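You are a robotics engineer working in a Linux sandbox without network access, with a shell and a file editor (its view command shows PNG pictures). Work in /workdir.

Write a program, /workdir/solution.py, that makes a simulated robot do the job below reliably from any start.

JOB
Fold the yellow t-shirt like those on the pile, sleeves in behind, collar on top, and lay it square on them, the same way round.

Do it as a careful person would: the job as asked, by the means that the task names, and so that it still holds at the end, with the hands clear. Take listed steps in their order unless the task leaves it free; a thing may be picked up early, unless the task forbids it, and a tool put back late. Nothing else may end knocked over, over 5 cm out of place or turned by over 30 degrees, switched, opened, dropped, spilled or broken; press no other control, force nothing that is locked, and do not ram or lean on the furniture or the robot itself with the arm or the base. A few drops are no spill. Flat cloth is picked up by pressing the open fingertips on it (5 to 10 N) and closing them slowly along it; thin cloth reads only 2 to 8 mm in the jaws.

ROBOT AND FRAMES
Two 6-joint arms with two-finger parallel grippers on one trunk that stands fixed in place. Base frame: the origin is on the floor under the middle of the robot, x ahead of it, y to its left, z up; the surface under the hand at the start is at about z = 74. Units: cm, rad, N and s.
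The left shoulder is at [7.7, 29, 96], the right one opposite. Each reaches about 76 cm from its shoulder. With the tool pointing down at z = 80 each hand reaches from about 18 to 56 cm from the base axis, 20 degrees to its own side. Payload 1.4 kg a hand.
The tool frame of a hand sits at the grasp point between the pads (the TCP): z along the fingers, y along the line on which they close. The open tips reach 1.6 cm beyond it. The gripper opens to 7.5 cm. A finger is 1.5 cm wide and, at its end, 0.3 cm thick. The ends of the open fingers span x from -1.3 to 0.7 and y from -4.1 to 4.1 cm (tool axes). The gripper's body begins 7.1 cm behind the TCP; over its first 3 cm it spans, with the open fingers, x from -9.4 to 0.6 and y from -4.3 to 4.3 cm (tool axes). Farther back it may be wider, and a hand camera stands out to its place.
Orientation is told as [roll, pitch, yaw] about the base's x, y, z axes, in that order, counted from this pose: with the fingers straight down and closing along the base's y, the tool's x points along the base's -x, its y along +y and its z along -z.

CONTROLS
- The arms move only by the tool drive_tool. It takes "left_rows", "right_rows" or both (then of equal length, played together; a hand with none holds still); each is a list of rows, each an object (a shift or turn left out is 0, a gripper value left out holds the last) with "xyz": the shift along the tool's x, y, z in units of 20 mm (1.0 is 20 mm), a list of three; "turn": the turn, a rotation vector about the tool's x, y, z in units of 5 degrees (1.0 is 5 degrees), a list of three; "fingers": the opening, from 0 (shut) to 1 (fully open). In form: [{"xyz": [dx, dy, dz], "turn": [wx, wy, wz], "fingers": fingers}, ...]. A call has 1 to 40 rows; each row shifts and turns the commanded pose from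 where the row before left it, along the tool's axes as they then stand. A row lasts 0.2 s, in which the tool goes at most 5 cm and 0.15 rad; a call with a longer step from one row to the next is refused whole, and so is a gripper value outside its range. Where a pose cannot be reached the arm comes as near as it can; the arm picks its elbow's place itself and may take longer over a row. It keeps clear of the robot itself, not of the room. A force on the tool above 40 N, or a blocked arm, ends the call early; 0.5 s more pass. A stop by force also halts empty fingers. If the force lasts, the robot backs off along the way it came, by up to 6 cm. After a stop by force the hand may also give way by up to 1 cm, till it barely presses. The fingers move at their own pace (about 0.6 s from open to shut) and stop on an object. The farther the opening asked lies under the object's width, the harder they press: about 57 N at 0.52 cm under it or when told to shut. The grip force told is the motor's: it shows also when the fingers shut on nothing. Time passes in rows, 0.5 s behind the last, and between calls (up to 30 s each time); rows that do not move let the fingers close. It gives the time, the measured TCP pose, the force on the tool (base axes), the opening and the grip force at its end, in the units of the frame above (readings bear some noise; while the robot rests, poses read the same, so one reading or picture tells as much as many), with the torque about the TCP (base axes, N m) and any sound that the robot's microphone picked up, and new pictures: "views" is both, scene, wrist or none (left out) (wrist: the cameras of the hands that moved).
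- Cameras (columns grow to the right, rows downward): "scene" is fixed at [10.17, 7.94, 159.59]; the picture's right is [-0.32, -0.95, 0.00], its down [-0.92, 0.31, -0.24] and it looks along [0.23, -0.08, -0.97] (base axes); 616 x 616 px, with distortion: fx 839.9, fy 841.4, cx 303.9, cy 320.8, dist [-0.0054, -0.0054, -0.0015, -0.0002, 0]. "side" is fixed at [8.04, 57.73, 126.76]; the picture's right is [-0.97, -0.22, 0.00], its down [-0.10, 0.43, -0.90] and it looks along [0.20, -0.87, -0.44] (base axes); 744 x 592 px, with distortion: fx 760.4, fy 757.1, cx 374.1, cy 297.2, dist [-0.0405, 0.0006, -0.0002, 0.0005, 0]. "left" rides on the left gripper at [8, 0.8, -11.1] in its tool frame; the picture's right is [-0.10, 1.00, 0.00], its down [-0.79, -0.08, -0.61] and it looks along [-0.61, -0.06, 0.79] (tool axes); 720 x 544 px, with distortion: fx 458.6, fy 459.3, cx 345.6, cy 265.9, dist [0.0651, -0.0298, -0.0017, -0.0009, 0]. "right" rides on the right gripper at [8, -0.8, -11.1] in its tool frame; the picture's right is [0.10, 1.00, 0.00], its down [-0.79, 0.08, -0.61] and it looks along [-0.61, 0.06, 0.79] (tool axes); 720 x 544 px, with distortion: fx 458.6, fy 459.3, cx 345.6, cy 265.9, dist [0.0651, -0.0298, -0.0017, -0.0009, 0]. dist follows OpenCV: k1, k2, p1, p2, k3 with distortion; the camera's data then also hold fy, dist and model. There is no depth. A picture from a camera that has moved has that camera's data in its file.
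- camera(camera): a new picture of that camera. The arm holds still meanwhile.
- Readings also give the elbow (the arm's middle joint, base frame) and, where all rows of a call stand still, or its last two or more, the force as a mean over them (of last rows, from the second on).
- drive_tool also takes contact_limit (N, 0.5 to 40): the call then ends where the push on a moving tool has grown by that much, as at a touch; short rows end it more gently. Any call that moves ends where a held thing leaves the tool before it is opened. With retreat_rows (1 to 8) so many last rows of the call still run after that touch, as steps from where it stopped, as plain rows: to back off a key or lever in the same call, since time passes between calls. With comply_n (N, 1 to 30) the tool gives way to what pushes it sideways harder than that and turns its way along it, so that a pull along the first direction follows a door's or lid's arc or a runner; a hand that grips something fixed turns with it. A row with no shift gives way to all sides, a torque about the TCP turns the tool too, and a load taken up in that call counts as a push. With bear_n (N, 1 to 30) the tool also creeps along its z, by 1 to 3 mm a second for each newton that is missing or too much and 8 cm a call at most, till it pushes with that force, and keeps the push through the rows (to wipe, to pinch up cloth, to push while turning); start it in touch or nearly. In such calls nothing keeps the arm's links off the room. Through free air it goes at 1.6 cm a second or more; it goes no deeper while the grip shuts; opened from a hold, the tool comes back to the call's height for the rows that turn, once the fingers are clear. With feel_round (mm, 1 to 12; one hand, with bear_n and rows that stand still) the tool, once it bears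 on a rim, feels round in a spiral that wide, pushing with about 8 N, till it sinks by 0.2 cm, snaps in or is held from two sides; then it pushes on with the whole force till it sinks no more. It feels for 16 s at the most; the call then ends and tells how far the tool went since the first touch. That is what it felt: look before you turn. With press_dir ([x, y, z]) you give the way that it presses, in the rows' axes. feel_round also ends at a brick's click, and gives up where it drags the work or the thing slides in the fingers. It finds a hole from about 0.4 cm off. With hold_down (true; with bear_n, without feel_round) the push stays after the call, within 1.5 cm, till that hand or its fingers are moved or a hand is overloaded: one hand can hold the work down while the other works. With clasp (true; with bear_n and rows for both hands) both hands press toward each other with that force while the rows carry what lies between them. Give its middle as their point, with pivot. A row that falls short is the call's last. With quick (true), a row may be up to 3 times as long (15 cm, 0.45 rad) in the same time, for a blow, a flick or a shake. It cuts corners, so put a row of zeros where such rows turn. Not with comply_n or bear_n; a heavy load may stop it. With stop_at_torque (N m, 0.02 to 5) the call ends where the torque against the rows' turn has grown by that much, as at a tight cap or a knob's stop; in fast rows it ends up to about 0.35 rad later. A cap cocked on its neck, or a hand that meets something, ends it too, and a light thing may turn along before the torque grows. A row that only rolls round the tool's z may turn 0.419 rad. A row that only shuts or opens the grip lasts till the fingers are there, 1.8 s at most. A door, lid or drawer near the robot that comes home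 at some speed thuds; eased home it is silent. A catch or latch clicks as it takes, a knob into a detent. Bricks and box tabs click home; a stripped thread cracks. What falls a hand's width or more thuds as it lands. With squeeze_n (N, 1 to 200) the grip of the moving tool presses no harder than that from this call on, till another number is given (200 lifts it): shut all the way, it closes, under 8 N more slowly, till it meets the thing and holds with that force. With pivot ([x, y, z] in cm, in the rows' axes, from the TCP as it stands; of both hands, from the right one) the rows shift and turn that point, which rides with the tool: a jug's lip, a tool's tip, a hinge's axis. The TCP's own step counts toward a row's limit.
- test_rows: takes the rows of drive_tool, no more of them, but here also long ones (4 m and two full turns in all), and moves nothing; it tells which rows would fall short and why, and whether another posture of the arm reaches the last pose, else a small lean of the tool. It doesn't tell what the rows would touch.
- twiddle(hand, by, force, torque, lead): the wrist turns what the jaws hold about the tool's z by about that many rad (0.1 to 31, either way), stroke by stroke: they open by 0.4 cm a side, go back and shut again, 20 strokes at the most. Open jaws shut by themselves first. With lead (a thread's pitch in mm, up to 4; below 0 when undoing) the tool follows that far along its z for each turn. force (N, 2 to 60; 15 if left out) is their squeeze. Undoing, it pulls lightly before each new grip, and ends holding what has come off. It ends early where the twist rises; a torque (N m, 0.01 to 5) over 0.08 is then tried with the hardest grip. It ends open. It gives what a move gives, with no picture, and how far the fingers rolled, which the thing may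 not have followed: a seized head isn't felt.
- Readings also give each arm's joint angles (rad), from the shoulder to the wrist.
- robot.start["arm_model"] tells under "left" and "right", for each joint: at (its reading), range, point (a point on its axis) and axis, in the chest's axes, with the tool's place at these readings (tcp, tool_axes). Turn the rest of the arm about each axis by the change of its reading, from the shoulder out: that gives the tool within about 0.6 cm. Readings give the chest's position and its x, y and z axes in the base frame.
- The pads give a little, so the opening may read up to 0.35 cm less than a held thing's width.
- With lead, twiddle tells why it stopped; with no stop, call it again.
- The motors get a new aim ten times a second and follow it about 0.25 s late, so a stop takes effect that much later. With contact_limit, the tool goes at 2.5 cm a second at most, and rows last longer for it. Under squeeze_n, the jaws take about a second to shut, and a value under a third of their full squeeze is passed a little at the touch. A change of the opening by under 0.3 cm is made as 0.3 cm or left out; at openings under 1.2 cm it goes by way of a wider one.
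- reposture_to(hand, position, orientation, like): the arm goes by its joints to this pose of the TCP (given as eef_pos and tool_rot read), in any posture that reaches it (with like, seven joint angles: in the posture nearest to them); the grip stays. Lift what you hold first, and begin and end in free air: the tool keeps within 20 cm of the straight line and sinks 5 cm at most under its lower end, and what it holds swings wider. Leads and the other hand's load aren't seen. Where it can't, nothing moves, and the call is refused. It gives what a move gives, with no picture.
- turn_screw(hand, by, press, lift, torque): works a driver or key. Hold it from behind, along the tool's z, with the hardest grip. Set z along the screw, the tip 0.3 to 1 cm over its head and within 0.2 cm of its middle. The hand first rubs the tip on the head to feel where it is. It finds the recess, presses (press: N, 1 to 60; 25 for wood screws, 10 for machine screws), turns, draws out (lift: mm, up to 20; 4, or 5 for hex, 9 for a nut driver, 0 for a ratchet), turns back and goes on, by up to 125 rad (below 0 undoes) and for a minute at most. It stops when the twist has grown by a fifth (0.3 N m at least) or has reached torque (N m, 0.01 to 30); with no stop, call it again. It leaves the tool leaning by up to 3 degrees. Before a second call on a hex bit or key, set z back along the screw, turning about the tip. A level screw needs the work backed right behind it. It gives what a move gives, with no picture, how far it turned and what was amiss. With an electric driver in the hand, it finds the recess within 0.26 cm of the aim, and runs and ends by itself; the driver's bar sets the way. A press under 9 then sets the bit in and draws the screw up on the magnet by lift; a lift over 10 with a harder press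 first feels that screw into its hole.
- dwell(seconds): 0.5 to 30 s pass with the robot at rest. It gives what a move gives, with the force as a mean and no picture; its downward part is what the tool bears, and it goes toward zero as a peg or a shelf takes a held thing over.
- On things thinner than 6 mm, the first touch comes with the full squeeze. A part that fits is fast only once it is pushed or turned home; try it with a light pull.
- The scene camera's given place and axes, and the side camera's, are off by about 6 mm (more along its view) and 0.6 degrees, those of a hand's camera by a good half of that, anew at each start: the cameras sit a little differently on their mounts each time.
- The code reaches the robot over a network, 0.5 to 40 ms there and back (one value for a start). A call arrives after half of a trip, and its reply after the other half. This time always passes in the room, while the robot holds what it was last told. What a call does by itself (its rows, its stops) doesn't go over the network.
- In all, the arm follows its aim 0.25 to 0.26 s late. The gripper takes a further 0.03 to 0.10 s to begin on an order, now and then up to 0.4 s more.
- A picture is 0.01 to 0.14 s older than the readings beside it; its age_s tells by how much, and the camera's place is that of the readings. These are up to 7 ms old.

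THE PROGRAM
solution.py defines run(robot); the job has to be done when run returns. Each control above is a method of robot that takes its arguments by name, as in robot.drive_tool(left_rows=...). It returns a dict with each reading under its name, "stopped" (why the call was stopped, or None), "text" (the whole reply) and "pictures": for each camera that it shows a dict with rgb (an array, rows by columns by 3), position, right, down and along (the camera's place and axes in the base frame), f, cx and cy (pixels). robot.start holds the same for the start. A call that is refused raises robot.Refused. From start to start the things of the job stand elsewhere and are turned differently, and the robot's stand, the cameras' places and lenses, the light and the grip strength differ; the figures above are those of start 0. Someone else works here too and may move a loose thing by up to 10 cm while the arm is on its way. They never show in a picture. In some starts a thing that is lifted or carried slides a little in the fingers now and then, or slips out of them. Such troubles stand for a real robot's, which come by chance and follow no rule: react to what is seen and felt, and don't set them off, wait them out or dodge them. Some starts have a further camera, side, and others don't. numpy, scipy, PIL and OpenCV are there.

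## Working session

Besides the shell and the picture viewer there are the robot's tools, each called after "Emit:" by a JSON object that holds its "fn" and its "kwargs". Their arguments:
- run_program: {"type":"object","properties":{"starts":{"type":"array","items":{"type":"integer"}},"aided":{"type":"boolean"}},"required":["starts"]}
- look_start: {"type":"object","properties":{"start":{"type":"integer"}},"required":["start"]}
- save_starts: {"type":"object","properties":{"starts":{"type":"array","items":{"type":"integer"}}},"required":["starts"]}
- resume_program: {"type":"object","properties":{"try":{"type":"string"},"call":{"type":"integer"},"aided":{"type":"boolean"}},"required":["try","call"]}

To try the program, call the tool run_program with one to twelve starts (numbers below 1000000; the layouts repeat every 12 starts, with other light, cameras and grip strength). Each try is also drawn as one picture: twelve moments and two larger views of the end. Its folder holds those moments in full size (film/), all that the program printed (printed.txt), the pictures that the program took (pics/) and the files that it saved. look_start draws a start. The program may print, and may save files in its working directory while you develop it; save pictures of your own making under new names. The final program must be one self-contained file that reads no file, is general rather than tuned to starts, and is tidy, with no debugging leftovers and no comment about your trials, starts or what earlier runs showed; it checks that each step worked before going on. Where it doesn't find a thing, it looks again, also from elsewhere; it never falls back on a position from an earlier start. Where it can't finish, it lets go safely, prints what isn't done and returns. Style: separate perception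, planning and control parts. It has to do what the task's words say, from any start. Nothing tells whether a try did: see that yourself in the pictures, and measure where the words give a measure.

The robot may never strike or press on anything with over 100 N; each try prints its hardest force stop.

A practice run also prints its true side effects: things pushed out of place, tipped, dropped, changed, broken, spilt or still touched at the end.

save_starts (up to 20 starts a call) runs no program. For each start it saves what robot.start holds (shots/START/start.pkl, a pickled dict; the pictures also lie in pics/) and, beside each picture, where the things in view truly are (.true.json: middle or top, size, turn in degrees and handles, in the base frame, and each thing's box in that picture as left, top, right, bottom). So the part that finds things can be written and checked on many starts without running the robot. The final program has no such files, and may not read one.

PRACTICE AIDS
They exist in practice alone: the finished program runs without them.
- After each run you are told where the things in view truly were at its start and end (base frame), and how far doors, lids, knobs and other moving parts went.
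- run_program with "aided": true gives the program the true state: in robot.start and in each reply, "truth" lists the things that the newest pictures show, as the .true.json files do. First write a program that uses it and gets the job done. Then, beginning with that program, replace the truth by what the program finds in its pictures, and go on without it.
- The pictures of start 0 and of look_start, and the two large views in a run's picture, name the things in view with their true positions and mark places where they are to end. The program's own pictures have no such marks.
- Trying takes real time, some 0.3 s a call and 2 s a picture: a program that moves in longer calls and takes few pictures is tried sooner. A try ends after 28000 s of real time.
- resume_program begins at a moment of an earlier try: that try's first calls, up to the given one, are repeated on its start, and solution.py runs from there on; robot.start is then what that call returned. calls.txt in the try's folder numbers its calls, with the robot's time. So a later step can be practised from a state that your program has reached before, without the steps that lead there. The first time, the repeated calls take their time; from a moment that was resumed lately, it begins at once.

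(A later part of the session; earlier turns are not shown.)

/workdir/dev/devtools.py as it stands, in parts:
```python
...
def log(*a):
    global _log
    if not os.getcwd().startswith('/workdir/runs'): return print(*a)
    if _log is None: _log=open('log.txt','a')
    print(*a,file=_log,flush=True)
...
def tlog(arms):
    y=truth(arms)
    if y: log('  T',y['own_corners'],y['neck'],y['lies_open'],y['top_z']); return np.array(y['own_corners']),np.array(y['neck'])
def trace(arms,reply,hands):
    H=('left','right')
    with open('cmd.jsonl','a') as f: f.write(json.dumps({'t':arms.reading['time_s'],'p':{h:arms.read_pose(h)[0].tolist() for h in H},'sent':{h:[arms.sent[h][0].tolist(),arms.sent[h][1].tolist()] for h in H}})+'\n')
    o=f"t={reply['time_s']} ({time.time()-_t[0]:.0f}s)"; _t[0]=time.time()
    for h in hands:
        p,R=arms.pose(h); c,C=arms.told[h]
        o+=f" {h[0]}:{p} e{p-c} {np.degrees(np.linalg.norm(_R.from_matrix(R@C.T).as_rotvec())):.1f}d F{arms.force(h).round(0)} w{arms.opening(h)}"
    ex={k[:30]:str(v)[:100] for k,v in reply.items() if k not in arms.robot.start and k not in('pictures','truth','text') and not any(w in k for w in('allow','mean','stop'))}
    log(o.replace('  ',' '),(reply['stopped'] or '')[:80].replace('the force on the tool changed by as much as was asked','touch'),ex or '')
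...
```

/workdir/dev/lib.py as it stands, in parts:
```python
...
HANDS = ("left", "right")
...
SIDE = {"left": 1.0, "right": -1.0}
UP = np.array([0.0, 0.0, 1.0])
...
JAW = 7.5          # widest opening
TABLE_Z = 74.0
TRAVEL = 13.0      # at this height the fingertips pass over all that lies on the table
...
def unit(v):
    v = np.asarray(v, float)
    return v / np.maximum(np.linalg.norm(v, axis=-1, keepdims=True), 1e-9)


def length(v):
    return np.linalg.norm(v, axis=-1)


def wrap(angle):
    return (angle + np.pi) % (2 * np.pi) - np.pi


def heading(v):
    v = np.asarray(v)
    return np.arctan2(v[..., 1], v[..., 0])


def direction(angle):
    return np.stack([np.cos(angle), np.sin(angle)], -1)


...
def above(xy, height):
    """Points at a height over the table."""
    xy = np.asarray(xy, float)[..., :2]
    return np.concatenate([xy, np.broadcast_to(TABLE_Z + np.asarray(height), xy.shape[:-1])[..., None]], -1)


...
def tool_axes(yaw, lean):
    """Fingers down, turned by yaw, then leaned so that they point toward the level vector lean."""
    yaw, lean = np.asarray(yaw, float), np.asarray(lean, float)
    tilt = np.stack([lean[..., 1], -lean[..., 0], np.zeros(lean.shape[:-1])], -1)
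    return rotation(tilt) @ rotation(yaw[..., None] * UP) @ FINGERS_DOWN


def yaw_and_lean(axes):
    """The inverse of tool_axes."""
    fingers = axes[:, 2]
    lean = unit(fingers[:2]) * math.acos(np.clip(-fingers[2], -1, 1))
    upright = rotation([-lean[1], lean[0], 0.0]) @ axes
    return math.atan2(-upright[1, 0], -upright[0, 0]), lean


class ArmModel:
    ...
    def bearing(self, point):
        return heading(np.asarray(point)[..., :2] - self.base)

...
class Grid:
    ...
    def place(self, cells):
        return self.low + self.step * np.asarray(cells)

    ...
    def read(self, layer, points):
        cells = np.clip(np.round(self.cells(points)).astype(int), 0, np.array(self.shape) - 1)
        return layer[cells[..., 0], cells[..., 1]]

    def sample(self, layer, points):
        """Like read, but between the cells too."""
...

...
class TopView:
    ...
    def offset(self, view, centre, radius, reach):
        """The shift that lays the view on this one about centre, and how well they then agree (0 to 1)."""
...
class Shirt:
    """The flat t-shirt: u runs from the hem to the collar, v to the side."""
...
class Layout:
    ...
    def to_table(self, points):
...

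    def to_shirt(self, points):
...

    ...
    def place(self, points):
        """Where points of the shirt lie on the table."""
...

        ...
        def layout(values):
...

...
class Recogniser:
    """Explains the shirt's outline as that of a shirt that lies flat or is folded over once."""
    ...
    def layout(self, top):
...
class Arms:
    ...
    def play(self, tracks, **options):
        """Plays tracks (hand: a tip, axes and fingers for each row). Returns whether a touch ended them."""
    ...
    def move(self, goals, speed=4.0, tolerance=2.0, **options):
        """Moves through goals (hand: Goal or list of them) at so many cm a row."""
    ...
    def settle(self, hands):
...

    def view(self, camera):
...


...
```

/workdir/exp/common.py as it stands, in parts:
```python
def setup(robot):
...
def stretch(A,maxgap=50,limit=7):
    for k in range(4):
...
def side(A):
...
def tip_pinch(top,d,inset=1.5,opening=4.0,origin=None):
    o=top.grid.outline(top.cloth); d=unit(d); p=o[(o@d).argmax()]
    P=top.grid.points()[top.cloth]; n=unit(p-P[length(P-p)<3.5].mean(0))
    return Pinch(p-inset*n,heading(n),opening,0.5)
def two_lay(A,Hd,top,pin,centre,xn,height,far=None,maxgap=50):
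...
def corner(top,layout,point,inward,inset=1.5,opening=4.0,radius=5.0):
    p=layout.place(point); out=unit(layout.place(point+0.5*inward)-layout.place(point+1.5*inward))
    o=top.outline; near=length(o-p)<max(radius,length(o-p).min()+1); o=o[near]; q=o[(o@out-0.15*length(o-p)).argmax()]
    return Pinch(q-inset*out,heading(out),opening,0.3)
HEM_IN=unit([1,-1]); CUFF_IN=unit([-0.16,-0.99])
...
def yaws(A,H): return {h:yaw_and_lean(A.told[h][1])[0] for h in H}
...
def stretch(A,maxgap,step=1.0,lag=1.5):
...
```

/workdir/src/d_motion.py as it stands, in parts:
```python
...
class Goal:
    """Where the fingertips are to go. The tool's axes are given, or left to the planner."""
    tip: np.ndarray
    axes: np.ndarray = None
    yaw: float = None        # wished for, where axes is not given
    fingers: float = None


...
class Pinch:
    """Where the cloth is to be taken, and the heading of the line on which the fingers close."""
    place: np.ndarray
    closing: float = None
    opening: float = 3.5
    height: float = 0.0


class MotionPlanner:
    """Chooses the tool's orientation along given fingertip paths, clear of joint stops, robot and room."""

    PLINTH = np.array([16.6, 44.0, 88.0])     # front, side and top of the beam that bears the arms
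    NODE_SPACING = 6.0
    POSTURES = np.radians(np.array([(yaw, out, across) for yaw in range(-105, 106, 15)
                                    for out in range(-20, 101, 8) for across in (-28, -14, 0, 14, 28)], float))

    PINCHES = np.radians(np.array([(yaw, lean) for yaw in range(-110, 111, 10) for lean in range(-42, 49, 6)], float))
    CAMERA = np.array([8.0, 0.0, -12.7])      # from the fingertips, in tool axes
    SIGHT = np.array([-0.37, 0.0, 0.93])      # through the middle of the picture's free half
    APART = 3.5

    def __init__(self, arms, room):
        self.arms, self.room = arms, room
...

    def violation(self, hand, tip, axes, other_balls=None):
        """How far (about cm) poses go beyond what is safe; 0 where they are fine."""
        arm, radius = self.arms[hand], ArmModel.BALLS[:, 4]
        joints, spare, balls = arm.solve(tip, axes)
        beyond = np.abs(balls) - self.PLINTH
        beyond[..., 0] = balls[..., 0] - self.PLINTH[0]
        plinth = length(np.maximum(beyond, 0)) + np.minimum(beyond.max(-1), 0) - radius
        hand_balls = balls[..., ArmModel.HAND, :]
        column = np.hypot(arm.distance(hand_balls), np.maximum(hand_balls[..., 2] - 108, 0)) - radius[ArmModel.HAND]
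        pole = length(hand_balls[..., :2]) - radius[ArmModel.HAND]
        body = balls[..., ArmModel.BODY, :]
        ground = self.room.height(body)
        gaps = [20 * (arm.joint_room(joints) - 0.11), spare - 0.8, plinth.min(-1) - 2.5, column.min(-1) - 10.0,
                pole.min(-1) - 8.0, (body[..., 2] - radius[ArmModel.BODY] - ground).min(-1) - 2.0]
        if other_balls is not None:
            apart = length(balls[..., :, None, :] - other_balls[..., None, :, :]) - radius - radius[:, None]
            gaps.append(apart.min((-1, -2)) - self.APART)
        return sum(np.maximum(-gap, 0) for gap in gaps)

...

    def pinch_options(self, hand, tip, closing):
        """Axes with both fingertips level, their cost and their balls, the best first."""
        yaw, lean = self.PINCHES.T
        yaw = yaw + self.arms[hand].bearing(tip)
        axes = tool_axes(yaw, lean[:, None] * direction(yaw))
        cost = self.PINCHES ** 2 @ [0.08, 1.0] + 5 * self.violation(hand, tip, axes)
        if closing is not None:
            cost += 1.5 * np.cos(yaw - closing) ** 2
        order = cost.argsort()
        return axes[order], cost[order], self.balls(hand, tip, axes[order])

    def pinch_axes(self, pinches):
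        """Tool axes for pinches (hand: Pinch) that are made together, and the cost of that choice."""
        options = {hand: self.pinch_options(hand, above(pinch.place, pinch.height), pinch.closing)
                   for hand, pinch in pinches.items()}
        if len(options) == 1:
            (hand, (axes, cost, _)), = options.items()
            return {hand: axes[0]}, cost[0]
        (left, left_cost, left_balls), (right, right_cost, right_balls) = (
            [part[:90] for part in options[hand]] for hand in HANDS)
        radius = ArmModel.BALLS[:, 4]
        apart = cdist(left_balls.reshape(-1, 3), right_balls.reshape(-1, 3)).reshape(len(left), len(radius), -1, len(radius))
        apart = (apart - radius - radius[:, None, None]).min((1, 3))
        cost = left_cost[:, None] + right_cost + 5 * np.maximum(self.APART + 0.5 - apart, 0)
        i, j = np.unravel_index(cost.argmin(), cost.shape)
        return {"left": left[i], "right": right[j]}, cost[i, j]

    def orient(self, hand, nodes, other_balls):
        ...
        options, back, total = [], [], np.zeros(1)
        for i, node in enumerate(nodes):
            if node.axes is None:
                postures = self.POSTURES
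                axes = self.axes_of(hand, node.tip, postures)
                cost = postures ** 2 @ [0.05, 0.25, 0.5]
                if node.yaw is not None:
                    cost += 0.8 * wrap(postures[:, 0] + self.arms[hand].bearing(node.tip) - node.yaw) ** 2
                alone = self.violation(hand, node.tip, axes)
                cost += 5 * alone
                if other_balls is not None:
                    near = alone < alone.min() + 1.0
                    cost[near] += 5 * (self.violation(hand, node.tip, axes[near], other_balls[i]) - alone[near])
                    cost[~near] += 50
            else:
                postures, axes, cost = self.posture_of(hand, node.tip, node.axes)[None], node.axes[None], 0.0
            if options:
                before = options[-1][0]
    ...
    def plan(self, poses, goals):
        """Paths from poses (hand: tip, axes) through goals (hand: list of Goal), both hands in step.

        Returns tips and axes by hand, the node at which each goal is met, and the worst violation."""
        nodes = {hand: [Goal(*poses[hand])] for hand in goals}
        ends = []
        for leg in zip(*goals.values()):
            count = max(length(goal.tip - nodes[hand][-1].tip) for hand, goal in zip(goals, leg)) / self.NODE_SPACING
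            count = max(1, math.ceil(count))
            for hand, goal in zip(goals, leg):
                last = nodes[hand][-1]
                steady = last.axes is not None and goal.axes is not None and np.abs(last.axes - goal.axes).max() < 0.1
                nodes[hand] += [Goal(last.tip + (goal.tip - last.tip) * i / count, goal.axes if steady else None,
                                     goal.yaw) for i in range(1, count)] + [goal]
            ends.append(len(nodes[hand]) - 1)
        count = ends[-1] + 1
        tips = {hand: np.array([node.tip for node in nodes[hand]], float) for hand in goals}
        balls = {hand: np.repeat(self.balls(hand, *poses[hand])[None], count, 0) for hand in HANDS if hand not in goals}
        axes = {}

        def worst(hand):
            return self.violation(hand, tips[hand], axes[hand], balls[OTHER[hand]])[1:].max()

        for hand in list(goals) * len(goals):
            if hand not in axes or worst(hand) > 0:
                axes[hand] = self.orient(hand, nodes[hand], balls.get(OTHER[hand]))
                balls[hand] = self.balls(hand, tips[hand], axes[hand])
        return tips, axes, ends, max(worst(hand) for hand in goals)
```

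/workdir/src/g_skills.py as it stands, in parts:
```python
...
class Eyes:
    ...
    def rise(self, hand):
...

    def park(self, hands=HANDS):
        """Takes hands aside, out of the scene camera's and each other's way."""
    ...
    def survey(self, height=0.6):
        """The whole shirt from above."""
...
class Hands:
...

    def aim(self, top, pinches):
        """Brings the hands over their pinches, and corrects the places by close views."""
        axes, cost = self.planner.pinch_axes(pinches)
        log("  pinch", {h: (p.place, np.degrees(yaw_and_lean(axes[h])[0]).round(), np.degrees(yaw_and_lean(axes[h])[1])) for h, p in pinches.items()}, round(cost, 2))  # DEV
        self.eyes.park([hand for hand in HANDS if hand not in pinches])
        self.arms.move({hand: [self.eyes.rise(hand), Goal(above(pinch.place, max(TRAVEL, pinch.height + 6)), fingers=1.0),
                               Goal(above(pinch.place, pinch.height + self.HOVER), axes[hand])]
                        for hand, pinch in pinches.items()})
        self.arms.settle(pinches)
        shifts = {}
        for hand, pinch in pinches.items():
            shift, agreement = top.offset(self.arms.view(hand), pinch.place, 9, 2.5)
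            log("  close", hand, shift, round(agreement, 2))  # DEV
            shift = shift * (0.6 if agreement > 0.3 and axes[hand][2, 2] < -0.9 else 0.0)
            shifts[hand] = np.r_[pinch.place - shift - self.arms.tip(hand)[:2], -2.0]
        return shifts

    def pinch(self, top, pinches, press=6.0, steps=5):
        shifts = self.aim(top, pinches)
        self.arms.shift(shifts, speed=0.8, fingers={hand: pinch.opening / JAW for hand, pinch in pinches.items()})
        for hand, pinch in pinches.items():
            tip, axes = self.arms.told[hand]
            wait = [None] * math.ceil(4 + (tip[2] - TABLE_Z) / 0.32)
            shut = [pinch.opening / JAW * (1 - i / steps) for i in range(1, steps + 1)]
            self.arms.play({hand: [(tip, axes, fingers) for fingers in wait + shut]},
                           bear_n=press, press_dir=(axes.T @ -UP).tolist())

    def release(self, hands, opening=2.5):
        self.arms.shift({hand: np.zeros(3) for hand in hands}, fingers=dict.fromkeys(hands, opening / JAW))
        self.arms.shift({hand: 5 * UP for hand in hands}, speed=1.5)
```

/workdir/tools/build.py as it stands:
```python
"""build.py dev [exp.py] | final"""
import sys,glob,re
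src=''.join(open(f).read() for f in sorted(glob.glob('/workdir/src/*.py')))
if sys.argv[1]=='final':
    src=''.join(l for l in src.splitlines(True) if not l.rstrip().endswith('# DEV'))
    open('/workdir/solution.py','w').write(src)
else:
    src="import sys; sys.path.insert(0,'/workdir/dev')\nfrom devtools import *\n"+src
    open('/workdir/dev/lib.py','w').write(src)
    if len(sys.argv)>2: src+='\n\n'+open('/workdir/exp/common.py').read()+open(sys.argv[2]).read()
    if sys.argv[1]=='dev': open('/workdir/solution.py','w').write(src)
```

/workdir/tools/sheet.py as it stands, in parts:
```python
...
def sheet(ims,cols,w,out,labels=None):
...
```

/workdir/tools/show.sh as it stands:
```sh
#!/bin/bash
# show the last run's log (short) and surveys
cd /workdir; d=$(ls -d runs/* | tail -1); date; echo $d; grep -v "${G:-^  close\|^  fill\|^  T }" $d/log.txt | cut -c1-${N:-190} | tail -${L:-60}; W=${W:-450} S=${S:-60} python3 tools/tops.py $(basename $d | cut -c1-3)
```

View /workdir/runs/026_start2/film.png

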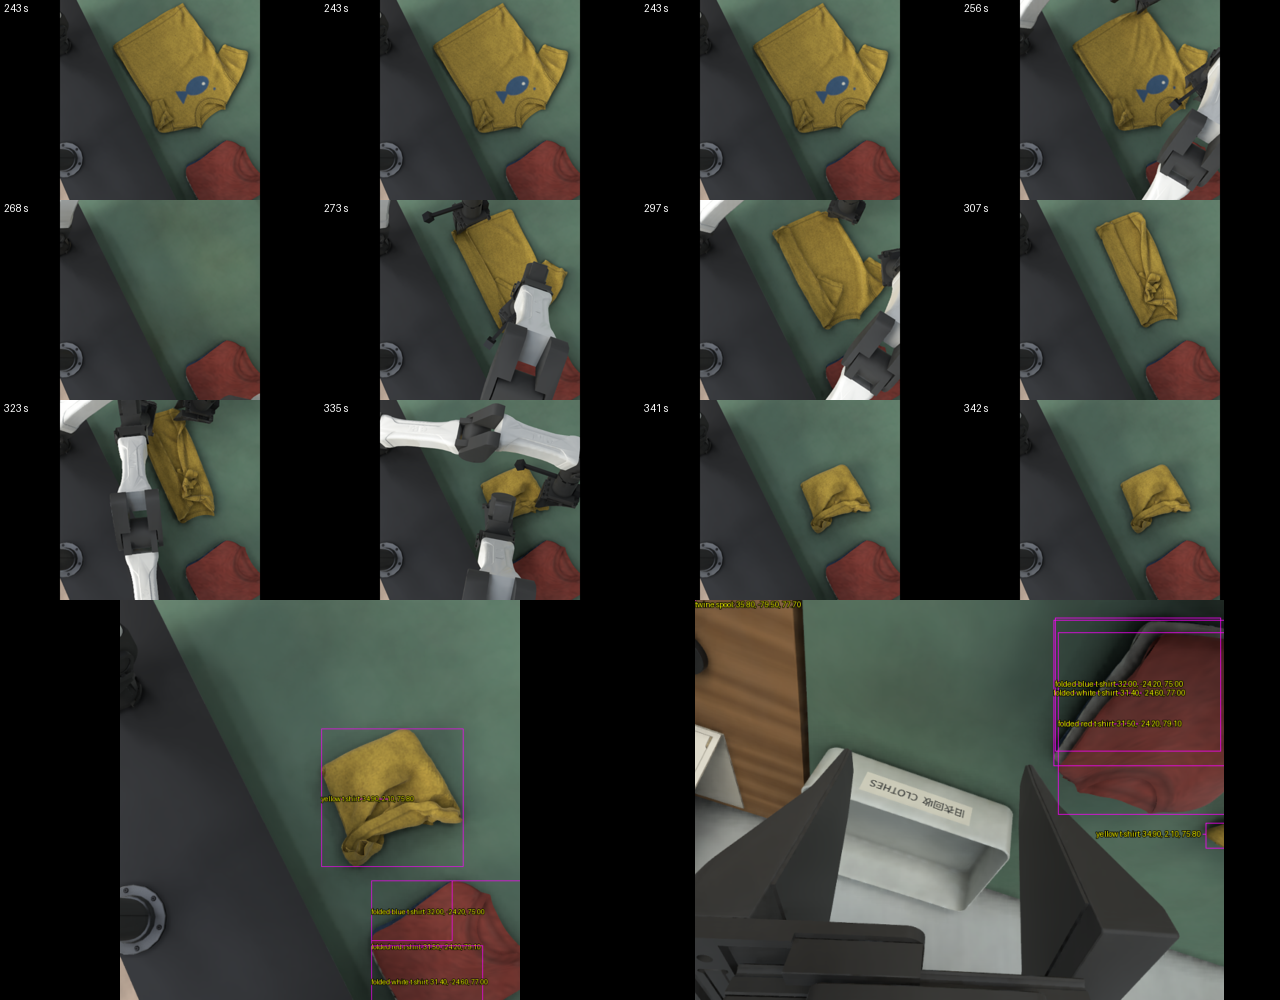

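```bash
cd /workdir; python3 - <<'EOF'
import re
s=open('src/d_motion.py').read()
s=s.replace('''    """Where the cloth is to be taken, and the heading of the line on which the fingers close."""
    place: np.ndarray
    closing: float = None
    opening: float = 3.5
    height: float = 0.0
''','''    """A hold on the cloth's edge: one finger stands on the cloth at place, the other sweeps the edge toward it."""
    place: np.ndarray
    outward: np.ndarray
    opening: float = 3.8
    height: float = 0.3

    @property
    def middle(self):
        return self.place + self.outward * self.opening / 2
''')
s=s.replace('''        if closing is not None:
            cost += 1.5 * np.cos(yaw - closing) ** 2
''','''        cost += 1.5 * np.cos(yaw - closing) ** 2
''')
s=s.replace("above(pinch.place, pinch.height), pinch.closing)","above(pinch.middle, pinch.height), heading(pinch.outward))")
open('src/d_motion.py','w').write(s)
s=open('src/g_skills.py').read()
a=s.index('    def aim(')
s=s[:a]+'''    def aim(self, top, pinches):
        """Brings the hands over their pinches; returns what close views add to each place."""
        axes, cost = self.planner.pinch_axes(pinches)
        log("  pinch", {h: (p.place, np.degrees(yaw_and_lean(axes[h])[0]).round(), np.degrees(yaw_and_lean(axes[h])[1])) for h, p in pinches.items()}, round(cost, 2))  # DEV
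        self.eyes.park([hand for hand in HANDS if hand not in pinches])
        self.arms.move({hand: [self.eyes.rise(hand), Goal(above(pinch.middle, max(TRAVEL, pinch.height + 6)), fingers=1.0),
                               Goal(above(pinch.middle, pinch.height + self.HOVER), axes[hand])]
                        for hand, pinch in pinches.items()})
        self.arms.settle(pinches)
        corrections = {}
        for hand, pinch in pinches.items():
            shift, agreement = top.offset(self.arms.view(hand), pinch.place, 9, 2.5)
            log("  close", hand, shift, round(agreement, 2))  # DEV
            corrections[hand] = -shift * (0.6 if agreement > 0.3 and axes[hand][2, 2] < -0.9 else 0.0)
        return corrections

    def pinch(self, top, pinches, press=6.0, steps=5):
        corrections, sweeps, shifts = self.aim(top, pinches), {}, {}
        for hand, pinch in pinches.items():
            closing = unit(self.arms.told[hand][1][:2, 1])
            sweeps[hand] = -closing * np.sign(closing @ pinch.outward) * pinch.opening / 2
            shifts[hand] = np.r_[pinch.place - sweeps[hand] + corrections[hand] - self.arms.tip(hand)[:2], -2.0]
        self.arms.shift(shifts, speed=0.8, fingers={hand: pinch.opening / JAW for hand, pinch in pinches.items()})
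        for hand, pinch in pinches.items():
            tip, axes = self.arms.told[hand]
            wait = [(tip, axes, None)] * math.ceil(4 + (tip[2] - TABLE_Z) / 0.32)
            shut = [(tip + np.r_[sweeps[hand], 0] * part, axes, pinch.opening / JAW * (1 - part))
                    for part in np.linspace(0, 1, steps + 1)[1:]]
            self.arms.play({hand: wait + shut}, bear_n=press, press_dir=(axes.T @ -UP).tolist())

    def release(self, hands, opening=2.5):
        self.arms.shift({hand: np.zeros(3) for hand in hands}, fingers=dict.fromkeys(hands, opening / JAW))
        self.arms.shift({hand: 5 * UP for hand in hands}, speed=1.5)
'''
open('src/g_skills.py','w').write(s)
s=open('dev/devtools.py').read()
s=s.replace("ex={k[:30]:str(v)[:100]","ex={k[:150]:str(v)[:100]")
open('dev/devtools.py','w').write(s)
s=open('exp/common.py').read()
s=s.replace("return Pinch(q-inset*out,heading(out),opening,0.3)","return Pinch(q-inset*out,out,inset+1.3)").replace("return Pinch(p-inset*n,heading(n),opening,0.5)","return Pinch(p-3.2*n,n,4.2,0.5)")
s+='''
def edge_pinch(top,lay,point,inward,bite=2.5):
    out=-unit(lay.to_table(point+inward)-lay.to_table(point)); p=lay.to_table(point)
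    ts=np.arange(-5,5,0.1); d=top.grid.sample(top.depth,p+ts[:,None]*out); t=ts[np.argmax(d<0)] if (d<0).any() else 0
    return Pinch(p+(t-bite)*out,out,bite+1.3)
def assign(A,P):
    return min((dict(zip(H,P)) for H in (HANDS,HANDS[::-1])),key=lambda o:A.planner.pinch_axes(o)[1])
def first_hang(A,Hd,top,lay,yc,flap=3.4,xh=62):
    s=max((1,-1),key=lambda s:lay.place(Shirt.CUFF*[1,s])[0])
    e=[lay.to_shirt(edge_pinch(top,lay,np.array([u,14.*s]),np.array([0,-s]),0).place)[1]*s for u in (3,16)]; log('  side at',e)
    pin=assign(A,[edge_pinch(top,lay,np.array([0,(e[0]-flap)*s]),np.array([1.,0])),edge_pinch(top,lay,np.array([34.4,(e[1]-flap)*s]),np.array([-1.,0]))]); hem,sh=pin
    Hd.pinch(top,pin); yaw=yaws(A,pin); g=length(pin[hem].place-pin[sh].place); log('  g',g)
    tw=wrap(np.pi/2*SIDE[sh]-lay.turn); yaw={h:y+tw for h,y in yaw.items()}
    def go(*w,**k): A.move({h:[Goal(above([x,yc+SIDE[h]*g/2],z),yaw=yaw[h]) for x,z in w] for h in HANDS},**k)
    A.shift({h:4*UP for h in pin}); go((xh-8,37),(xh,37),speed=3); g=stretch(A,g+6,step=0.6,lag=0.9)-0.9
    return go,pin
'''
open('exp/common.py','w').write(s)
EOF
cat > exp/e5.py <<'EOF'
def main(robot):
    A,E,Hd,room=setup(robot); R=Recogniser()
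    top=E.survey(); lay=R.layout(top); log(lay)
    go,pin=first_hang(A,Hd,top,lay,12)
    for w in (((62,34),(46,22),(32,20)),((33,18.5),(38,13)),((43,8),),((50,3),)):
        go(*w,speed=2.5); A.view('scene'); side(A); tlog(A)
    Hd.release(pin)
    top=E.survey(); side(A)
EOF
python3 tools/build.py dev exp/e5.py
```

```text
(no output)
```

Emit:
{"fn": "resume_program", "kwargs": {"try": "019_start2", "call": 120, "aided": true}}

```text
start 2: the program ran to its end; ended at 259 s after 8 calls; force stops 0; side effects: given tee is still touched; picture: runs/027_start2/film.png
truly, at the start (base frame, cm): yellow t-shirt middle [36.7, 1.5, 76.2], its own corners (two of the hem, then the upper outer ends) [[32.2, -4.2, 75.7], [31.8, -1.0, 74.1], [37.6, -1.3, 74.1], [29.4, 10.5, 74.1]], the middle of its top edge [39.8, 3.7, 74.4], 23% lying open; folded red t-shirt middle [31.5, -24.2, 79.1], turned -86.0 degrees; folded white t-shirt middle [31.4, -24.6, 77.0], turned -85.0 degrees; folded blue t-shirt middle [32.0, -24.2, 75.0], turned -88.0 degrees
truly, at the end (base frame, cm): yellow t-shirt middle [36.2, 10.5, 74.4], its own corners (two of the hem, then the upper outer ends) [[46.8, 29.2, 74.6], [21.9, 27.7, 75.2], [25.3, -1.0, 75.1], [57.8, 5.1, 74.4]], the middle of its top edge [37.6, -6.5, 74.2], 89% lying open; folded blue t-shirt middle [32.0, -24.2, 75.0], turned -88.0 degrees; folded red t-shirt middle [31.5, -24.2, 79.1], turned -86.0 degrees; folded white t-shirt middle [31.4, -24.6, 77.0], turned -85.0 degrees
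EXC
```

```bash
cd /workdir; G="^  fill\|^  gap" W=400 S=50 L=42 tools/show.sh; d=$(ls -d runs/* | tail -1); python3 tools/sheet.py v/b.jpg 5 320 $(ls $d/pics/*scene.png | tail -5) $(ls $d/pics/*side.png | tail -5)
```

```text
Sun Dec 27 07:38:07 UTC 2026
runs/027_start2
resumed /workdir/runs/019_start2/cmd.jsonl
  T [[46.9, 31.2, 74.2], [21.9, 27.5, 75.2], [25.0, -1.1, 75.1], [57.7, 5.0, 74.4]] [37.3, -6.6, 74.2] 0.9 77.2
  SURVEY 1 area 1131 t 242.7
Layout(middle=array([35.4, 11.8]), turn=4.813192517731773, folds=array([[ 4.7, 14.8]]), misfit=0.34140602097013684)
  side at [14.499999999999977, 14.499999999999977]
  pinch {'left': (array([44.7, 29.9]), 3.0, array([0., 0.])), 'right': (array([47.7,  0.1]), 4.0, array([6. , 0.4]))} 0.04
t=249.1 (6s) l:[44.1 31.7 78.4] e[-0.4 -0.1 -0.4] 0.9d F[-4. 0. -0.] w7.5 r:[47.6 -1.3 78.8] e[-0.3 0.4 -0. ] 2.0d F[-1. -0. 1.] w7.5  
t=249.8 (0s) l:[44.2 31.7 78.4] e[-0.3 -0.1 -0.4] 0.9d F[-3. -1. 1.] w7.5 r:[47.4 -1.5 78.6] e[-0.5 0.3 -0.2] 1.2d F[-0. 0. 1.] w7.5  
  close left [ 0.8 -0.4] 0.69
  close right [-1.1 -1.2] 0.56
t=251.2 (3s) l:[44.4 32. 76.6] e[-0.1 -0.1 -0.2] 0.9d F[-0. -0. 1.] w3.81 r:[47.8 -1.4 75.9] e[-0.6 -0.1 -0.4] 2.0d F[ 5. 3. -1.] w3.81  
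t=255.3 (14s) l:[44.4 30.6 74.5] e[-0.2 0.4 0. ] 1.0d F[3. 2. 9.] w0.25  
t=259.4 (15s) r:[48.5 0.7 74.7] e[0. 0. 0.] 0.0d F[-0. -0. 2.] w0.0  {'right hand out of reach, approached as far as the arm can': "row 17 (row 17: the arm can't take that pose from this pos
Traceback (most recent call last):
  File "solution.py", line 1096, in run
    try: main(robot)
         ~~~~^^^^^^^
  File "solution.py", line 1156, in main
    go,pin=first_hang(A,Hd,top,lay,12)
           ~~~~~~~~~~^^^^^^^^^^^^^^^^^
  File "solution.py", line 1148, in first_hang
    Hd.pinch(top,pin); yaw=yaws(A,pin); g=length(pin[hem].place-pin[sh].place); log('  g',g)
    ~~~~~~~~^^^^^^^^^
  File "solution.py", line 1059, in pinch
    self.arms.play({hand: wait + shut}, bear_n=press, press_dir=(axes.T @ -UP).tolist())
    ~~~~~~~~~~~~~~^^^^^^^^^^^^^^^^^^^^^^^^^^^^^^^^^^^^^^^^^^^^^^^^^^^^^^^^^^^^^^^^^^^^^^
  File "solution.py", line 893, in play
    raise Trouble("a move ended early: " + str(stopped))
<run_path>.Trouble: a move ended early: row 17 (row 17: the arm can't take that pose from this posture; short by 0.1 cm and 0.0 rad)
ls: cannot access 'runs/027_start2/pics/*side.png': No such file or directory
```

View /workdir/v/b.jpg

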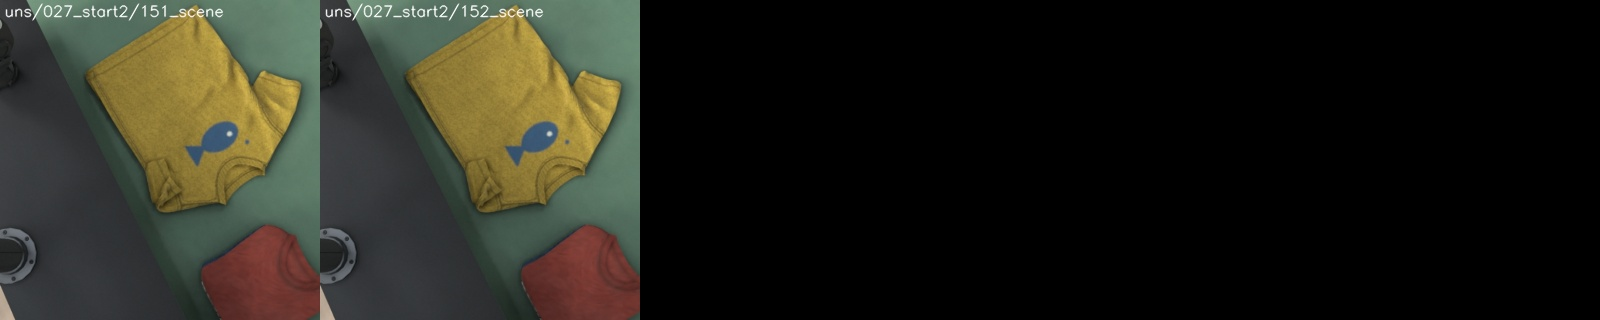

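```bash
cd /workdir; python3 - <<'EOF'
s=open('src/d_motion.py').read()
s=s.replace("def violation(self, hand, tip, axes, other_balls=None):","def violation(self, hand, tip, axes, other_balls=None, reserve=0.8):").replace("spare - 0.8,","spare - reserve,")
s=s.replace("cost = self.PINCHES ** 2 @ [0.08, 1.0] + 5 * self.violation(hand, tip, axes)","cost = self.PINCHES ** 2 @ [0.08, 1.0] + 5 * self.violation(hand, tip, axes, reserve=2.5)")
open('src/d_motion.py','w').write(s)
EOF
python3 tools/build.py dev exp/e5.py
cat > tools/pics.sh <<'EOF'
#!/bin/bash
# last N scene and side pictures of the last run
cd /workdir; d=$(ls -d runs/* | tail -1); python3 tools/sheet.py v/b.jpg $1 ${2:-320} $(ls $d/pics/*scene.png | tail -$1) $(ls $d/pics/*side.png 2>/dev/null | tail -$1)
EOF
chmod +x tools/pics.sh
```

```text
(no output)
```

Emit:
{"fn": "resume_program", "kwargs": {"try": "019_start2", "call": 120, "aided": true}}

```text
start 2: the program ran to its end; ended at 284 s after 32 calls; force stops 0; side effects: none; picture: runs/028_start2/film.png
truly, at the start (base frame, cm): yellow t-shirt middle [36.7, 1.5, 76.2], its own corners (two of the hem, then the upper outer ends) [[32.2, -4.2, 75.7], [31.8, -1.0, 74.1], [37.6, -1.3, 74.1], [29.4, 10.5, 74.1]], the middle of its top edge [39.8, 3.7, 74.4], 23% lying open; folded red t-shirt middle [31.5, -24.2, 79.1], turned -86.0 degrees; folded white t-shirt middle [31.4, -24.6, 77.0], turned -85.0 degrees; folded blue t-shirt middle [32.0, -24.2, 75.0], turned -88.0 degrees
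truly, at the end (base frame, cm): yellow t-shirt middle [42.1, 8.8, 74.7], its own corners (two of the hem, then the upper outer ends) [[52.8, 28.7, 74.2], [40.4, 26.7, 74.1], [42.6, 1.1, 74.8], [48.2, 1.0, 74.1]], the middle of its top edge [39.3, -8.1, 74.2], 63% lying open; folded red t-shirt middle [31.5, -24.2, 79.1], turned -86.0 degrees; folded white t-shirt middle [31.4, -24.6, 77.0], turned -85.0 degrees; folded blue t-shirt middle [32.0, -24.2, 75.0], turned -88.0 degrees; twine spool middle [35.8, -79.5, 77.7], turned -90.0 degrees
```

```bash
cd /workdir; G="^  fill\|^  gap" W=400 S=50 L=26 tools/show.sh; tools/pics.sh 5
```

```text
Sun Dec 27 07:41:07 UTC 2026
runs/028_start2
  close left [ 0.8 -0.4] 0.68
  close right [-0.9 -1.3] 0.56
t=251.4 (3s) l:[44.4 32. 76.6] e[-0.2 -0.1 -0.2] 1.0d F[-0. 1. 1.] w3.81 r:[48.3 -1. 76.5] e[-0.7 -0. -0.3] 1.4d F[-4. -3. 1.] w3.81  
t=255.6 (14s) l:[44.5 30.4 74.5] e[-0.1 0.2 0. ] 1.0d F[-1. 3. 6.] w0.25  
t=259.7 (17s) r:[48.5 0.7 74.9] e[-0.3 -0.2 -0. ] 1.0d F[-4. -5. 5.] w0.22  
  g 29.899999999999963
t=260.6 (4s) l:[44.9 30.3 77.8] e[ 0.3 0.1 -0.6] 0.6d F[ 1. 0. -1.] w0.25 r:[48.6 0.9 77.9] e[-0.2 -0. -0.7] 0.7d F[-1. -0. -2.] w0.22  
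t=264.5 (14s) l:[ 62.4 27.4 110.9] e[ 0.4 0.4 -0.1] 0.9d F[-5. -1. -3.] w0.25 r:[ 62.  -3.2 110.4] e[ 0. -0.3 -0.6] 1.1d F[-3. -1. -2.] w0.19  
t=265.2 (3s) l:[ 62.3 28. 111. ] e[ 0.3 0.4 -0. ] 1.2d F[-1. -1. 1.] w0.25 r:[ 62.1 -3.7 110.1] e[ 0.1 -0.1 -0.7] 1.7d F[5. 2. 2.] w0.19  
t=266.0 (3s) l:[ 62.2 28.4 110.8] e[ 0.2 0.2 -0.2] 1.7d F[ 3. -1. 2.] w0.25 r:[ 61.9 -4.3 109.8] e[-0.1 -0. -0.7] 2.0d F[4. 2. 2.] w0.22  
t=266.7 (2s) l:[ 62.  28.7 110.1] e[-0. -0. -0.7] 2.0d F[ 3. -2. 1.] w0.25 r:[ 61.9 -4.7 109.9] e[-0.1 0.1 -0.6] 2.0d F[5. 2. 2.] w0.22  
t=267.5 (3s) l:[ 62.  29.1 110.3] e[ 0. -0.3 -0.6] 2.0d F[ 5. -2. 2.] w0.25 r:[ 61.9 -5.1 109.9] e[-0.1 0.3 -0.6] 2.1d F[5. 4. 3.] w0.22  
t=268.2 (3s) l:[ 62.1 29.4 110.5] e[ 0.1 -0.5 -0.3] 2.0d F[-3. -3. -2.] w0.25 r:[ 61.8 -5.4 110.1] e[-0.2 0.6 -0.4] 2.4d F[5. 5. 2.] w0.22  
t=272.7 (18s) l:[32.1 29.2 93.7] e[ 0.1 -0.3 -0.3] 1.9d F[ 2. -1. 1.] w0.25 r:[31.8 -5.2 94.3] e[-0.2 0.3 0.3] 2.0d F[2. 3. 1.] w0.22  
  T [[34.2, 28.2, 93.9], [38.8, 26.5, 74.2], [42.5, 0.4, 74.9], [35.4, -0.6, 86.0]] [30.4, -8.4, 84.9] 0.33 94.9
t=274.2 (8s) l:[37.5 29.3 86.7] e[-0.5 -0.2 -0.3] 2.0d F[-3. -2. 0.] w0.25 r:[37.5 -5.1 87.3] e[-0.5 0.4 0.3] 2.0d F[-2. 1. -1.] w0.22  
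  T [[39.6, 28.0, 87.0], [38.3, 26.5, 74.2], [42.0, 0.5, 74.9], [41.7, -0.9, 79.3]] [34.2, -8.7, 78.1] 0.37 88.1
t=275.4 (7s) l:[42.8 29.3 81.8] e[-0.2 -0.2 -0.2] 1.9d F[-2. -1. 0.] w0.25 r:[42.6 -5.1 82.4] e[-0.4 0.4 0.4] 2.0d F[-2. 1. 0.] w0.22  
  T [[44.8, 27.7, 82.1], [38.3, 26.5, 74.2], [42.0, 0.5, 74.9], [46.5, -1.0, 74.6]] [36.2, -8.6, 74.9] 0.51 83.2
t=276.9 (8s) l:[50. 29.3 76.9] e[ 0. -0.2 -0.1] 1.8d F[-3. -1. 1.] w0.25 r:[49.7 -4.9 77.4] e[-0.3 0.5 0.4] 2.0d F[-3. 1. 0.] w0.22  
  T [[52.0, 27.3, 77.4], [40.5, 26.5, 74.2], [42.4, 0.5, 74.8], [48.2, 0.1, 74.1]] [38.7, -8.6, 74.2] 0.6 78.4
t=277.9 (5s) l:[50.2 29.8 76.9] e[ 0.2 0.3 -0.1] 0.6d F[ 1. -0. 0.] w2.54 r:[49.9 -5.5 77.3] e[-0.1 -0.  0.2] 0.6d F[ 0. -0. 1.] w2.51  
t=279.2 (1s) l:[50.4 29.8 81.6] e[ 0.4 0.2 -0.4] 1.0d F[ 0. -1. -2.] w2.54 r:[50.1 -5.4 81.8] e[ 0.2 0. -0.2] 0.6d F[ 0. 0. -1.] w2.51  
t=283.3 (2s) l:[28.5 44.4 99.6] e[ 0.5 0.4 -0.4] 1.0d F[-0. 1. -1.] w7.47 r:[ 28.5 -44.2 100. ] e[ 0.5 -0.2 -0. ] 0.6d F[-1. 1. -1.] w7.5  
  T [[52.8, 28.7, 74.2], [40.4, 26.7, 74.1], [42.6, 1.1, 74.8], [48.2, 1.0, 74.1]] [39.3, -8.1, 74.2] 0.63 76.3
  SURVEY 2 area 771 t 283.3
```

View /workdir/v/b.jpg

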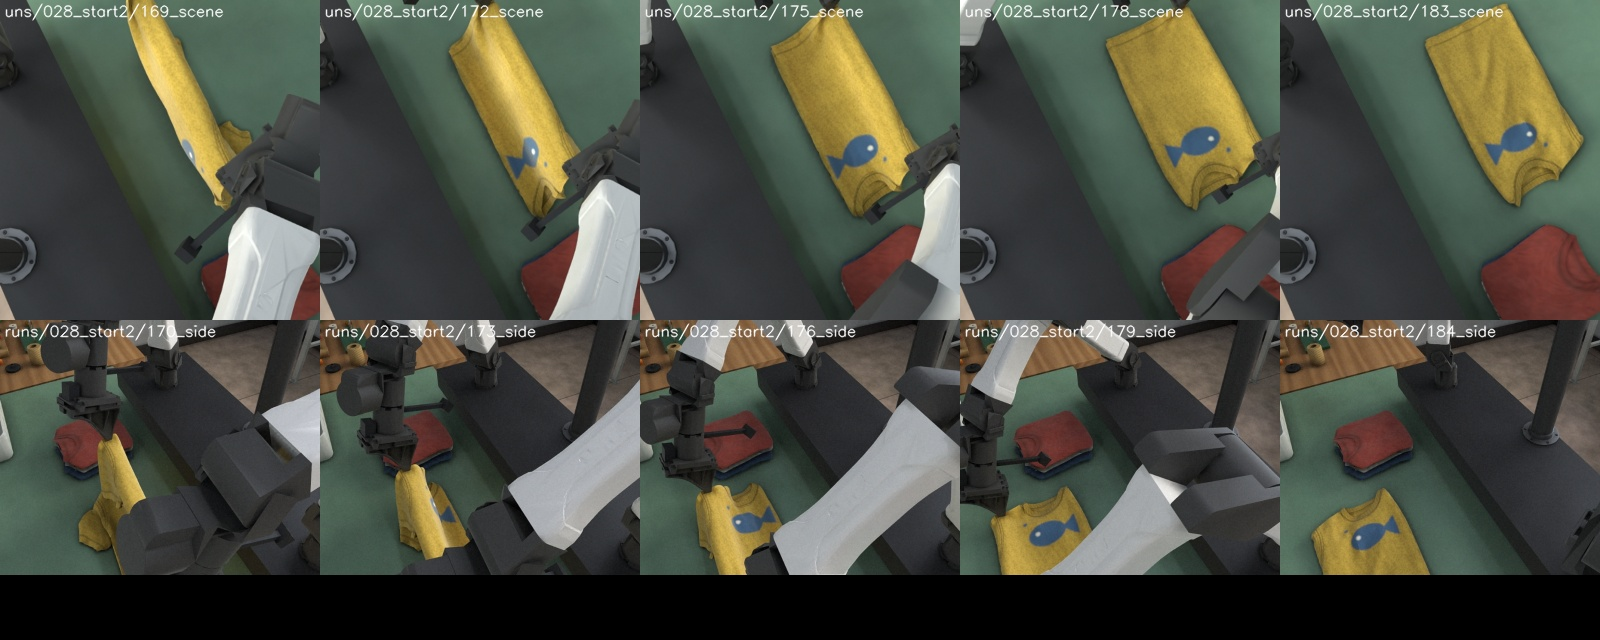

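View /workdir/v/a.jpg

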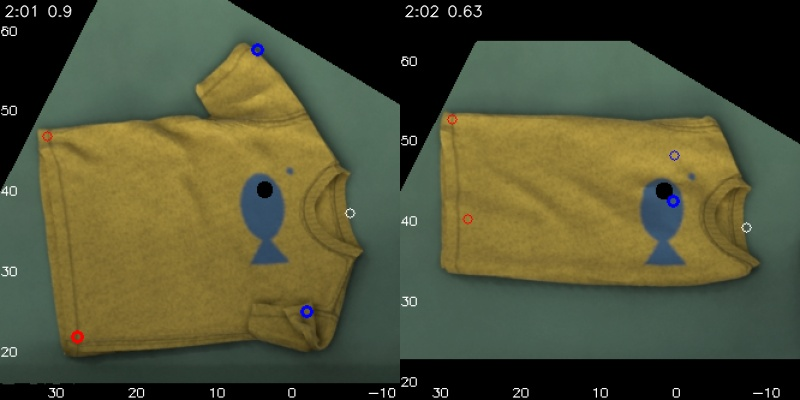

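```bash
cd /workdir; grep "  T " runs/025_start2/log.txt; python3 - <<'EOF'
s=open('src/d_motion.py').read()
s=s.replace('''    yaw: float = None        # wished for, where axes is not given
    fingers: float = None
''','''    yaw: float = None        # yaw and lean are wished for, where axes is not given
    lean: np.ndarray = None
    fingers: float = None
''')
s=s.replace("for out in range(-20, 101, 8)","for out in range(-36, 101, 8)")
s=s.replace('''                alone = self.violation(hand, node.tip, axes)
''','''                if node.lean is not None:
                    cost += 2.0 * ((axes[:, :2, 2] - unit(node.lean) * math.sin(length(node.lean))) ** 2).sum(-1)
                alone = self.violation(hand, node.tip, axes)
''')
s=s.replace('''                                     goal.yaw) for i''','''                                     goal.yaw, goal.lean) for i''')
s=s.replace('''    height: float = 0.3

''','''    height: float = 0.3
    lean: tuple = (0.0, 0.0)

''')
s=s.replace('''    def pinch_options(self, hand, tip, closing):
        """Axes with both fingertips level, their cost and their balls, the best first."""
        yaw, lean = self.PINCHES.T
        yaw = yaw + self.arms[hand].bearing(tip)
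        axes = tool_axes(yaw, lean[:, None] * direction(yaw))
        cost = self.PINCHES ** 2 @ [0.08, 1.0] + 5 * self.violation(hand, tip, axes, reserve=2.5)
        cost += 1.5 * np.cos(yaw - closing) ** 2
''','''    def pinch_options(self, hand, pinch):
        """Axes with both fingertips level, their cost and their balls, the best first."""
        tip = above(pinch.middle, pinch.height)
        yaw = self.PINCHES[:, 0] + self.arms[hand].bearing(tip)
        lean = self.PINCHES[:, 1:] * direction(yaw)
        axes = tool_axes(yaw, lean)
        cost = (0.08 * self.PINCHES[:, 0] ** 2 + length(lean - pinch.lean) ** 2
                + 1.5 * (direction(yaw) @ pinch.outward) ** 2 + 5 * self.violation(hand, tip, axes, reserve=2.5))
''')
s=s.replace('''        options = {hand: self.pinch_options(hand, above(pinch.middle, pinch.height), heading(pinch.outward))
                   for hand, pinch in pinches.items()}
''','''        options = {hand: self.pinch_options(hand, pinch) for hand, pinch in pinches.items()}
''')
open('src/d_motion.py','w').write(s)
s=open('exp/common.py').read()
s=s.replace("flap=3.4,xh=62):","flap=3.4,xh=62,lean=0):").replace("; hem,sh=pin\n","; hem,sh=pin\n    for p in pin.values(): p.lean=(lean,0)\n")
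s=s.replace("def go(*w,**k): A.move({h:[Goal(above([x,yc+SIDE[h]*g/2],z),yaw=yaw[h]) for x,z in w] for h in HANDS},**k)\n    A.shift({h:4*UP for h in pin}); go((xh","def go(*w,lean=None,**k): A.move({h:[Goal(above([x,yc+SIDE[h]*g/2],z),yaw=yaw[h],lean=lean) for x,z in w] for h in HANDS},**k)\n    A.shift({h:4*UP for h in pin}); go((xh")
open('exp/common.py','w').write(s)
EOF
cat > exp/e5.py <<'EOF'
def main(robot):
    A,E,Hd,room=setup(robot); R=Recogniser()
    top=E.survey(); lay=R.layout(top); log(lay)
    go,pin=first_hang(A,Hd,top,lay,12,flap=5.2,lean=0.5,xh=50); L=23.6; inward=np.array([-0.5,0])
    for k,(ex,dx) in enumerate(((4.5,0),(3,0),(4.5,3),(2,0))):
        if k: go((46,20),(50,36),speed=3)
        z=L-ex; go((48,34),(36,z+2),(26,z),speed=2.5); tlog(A)
        go((27,z-1),(32+dx,z-6),(37+dx,z-11),speed=2.5,lean=inward); tlog(A)
        go((40+dx/2,4.5),(46,2.2),speed=2,lean=inward); tlog(A); log({h:np.degrees(yaw_and_lean(A.told[h][1])[1]) for h in HANDS}); A.view('scene'); side(A)
    Hd.release(pin)
    top=E.survey(); side(A)
EOF
python3 tools/build.py dev exp/e5.py
```

```text
  T [[46.9, 31.2, 74.2], [21.9, 27.5, 75.2], [25.0, -1.1, 75.1], [57.7, 5.0, 74.4]] [37.3, -6.6, 74.2] 0.9 77.2
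  T [[68.9, 26.5, 111.8], [63.5, 24.6, 88.0], [62.5, -2.6, 80.9], [70.3, -2.4, 101.2]] [65.0, -10.3, 101.9] 0.2 112.8
  T [[32.9, 28.3, 75.5], [45.5, 27.1, 74.2], [53.2, -1.5, 75.0], [38.8, -0.5, 74.9]] [31.8, -8.4, 74.8] 0.65 77.1
  T [[33.8, 27.9, 74.8], [45.5, 27.1, 74.2], [53.2, -1.5, 75.0], [38.9, -0.3, 74.9]] [31.9, -8.2, 74.2] 0.65 77.3
```

Emit:
{"fn": "resume_program", "kwargs": {"try": "019_start2", "call": 120, "aided": true}}

```text
start 2: the program ran to its end; ended at 316 s after 43 calls; force stops 0; side effects: none; picture: runs/029_start2/film.png
truly, at the start (base frame, cm): yellow t-shirt middle [36.7, 1.5, 76.2], its own corners (two of the hem, then the upper outer ends) [[32.2, -4.2, 75.7], [31.8, -1.0, 74.1], [37.6, -1.3, 74.1], [29.4, 10.5, 74.1]], the middle of its top edge [39.8, 3.7, 74.4], 23% lying open; folded red t-shirt middle [31.5, -24.2, 79.1], turned -86.0 degrees; folded white t-shirt middle [31.4, -24.6, 77.0], turned -85.0 degrees; folded blue t-shirt middle [32.0, -24.2, 75.0], turned -88.0 degrees
truly, at the end (base frame, cm): yellow t-shirt middle [37.2, 10.7, 74.7], its own corners (two of the hem, then the upper outer ends) [[46.8, 29.0, 74.4], [27.4, 29.7, 75.0], [32.0, 2.2, 74.4], [38.7, 2.4, 74.1]], the middle of its top edge [38.6, -6.3, 74.2], 70% lying open; folded red t-shirt middle [31.5, -24.2, 79.1], turned -86.0 degrees; folded white t-shirt middle [31.4, -24.6, 77.0], turned -85.0 degrees; folded blue t-shirt middle [32.0, -24.2, 75.0], turned -88.0 degrees; twine spool middle [35.8, -79.5, 77.7], turned -90.0 degrees
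```

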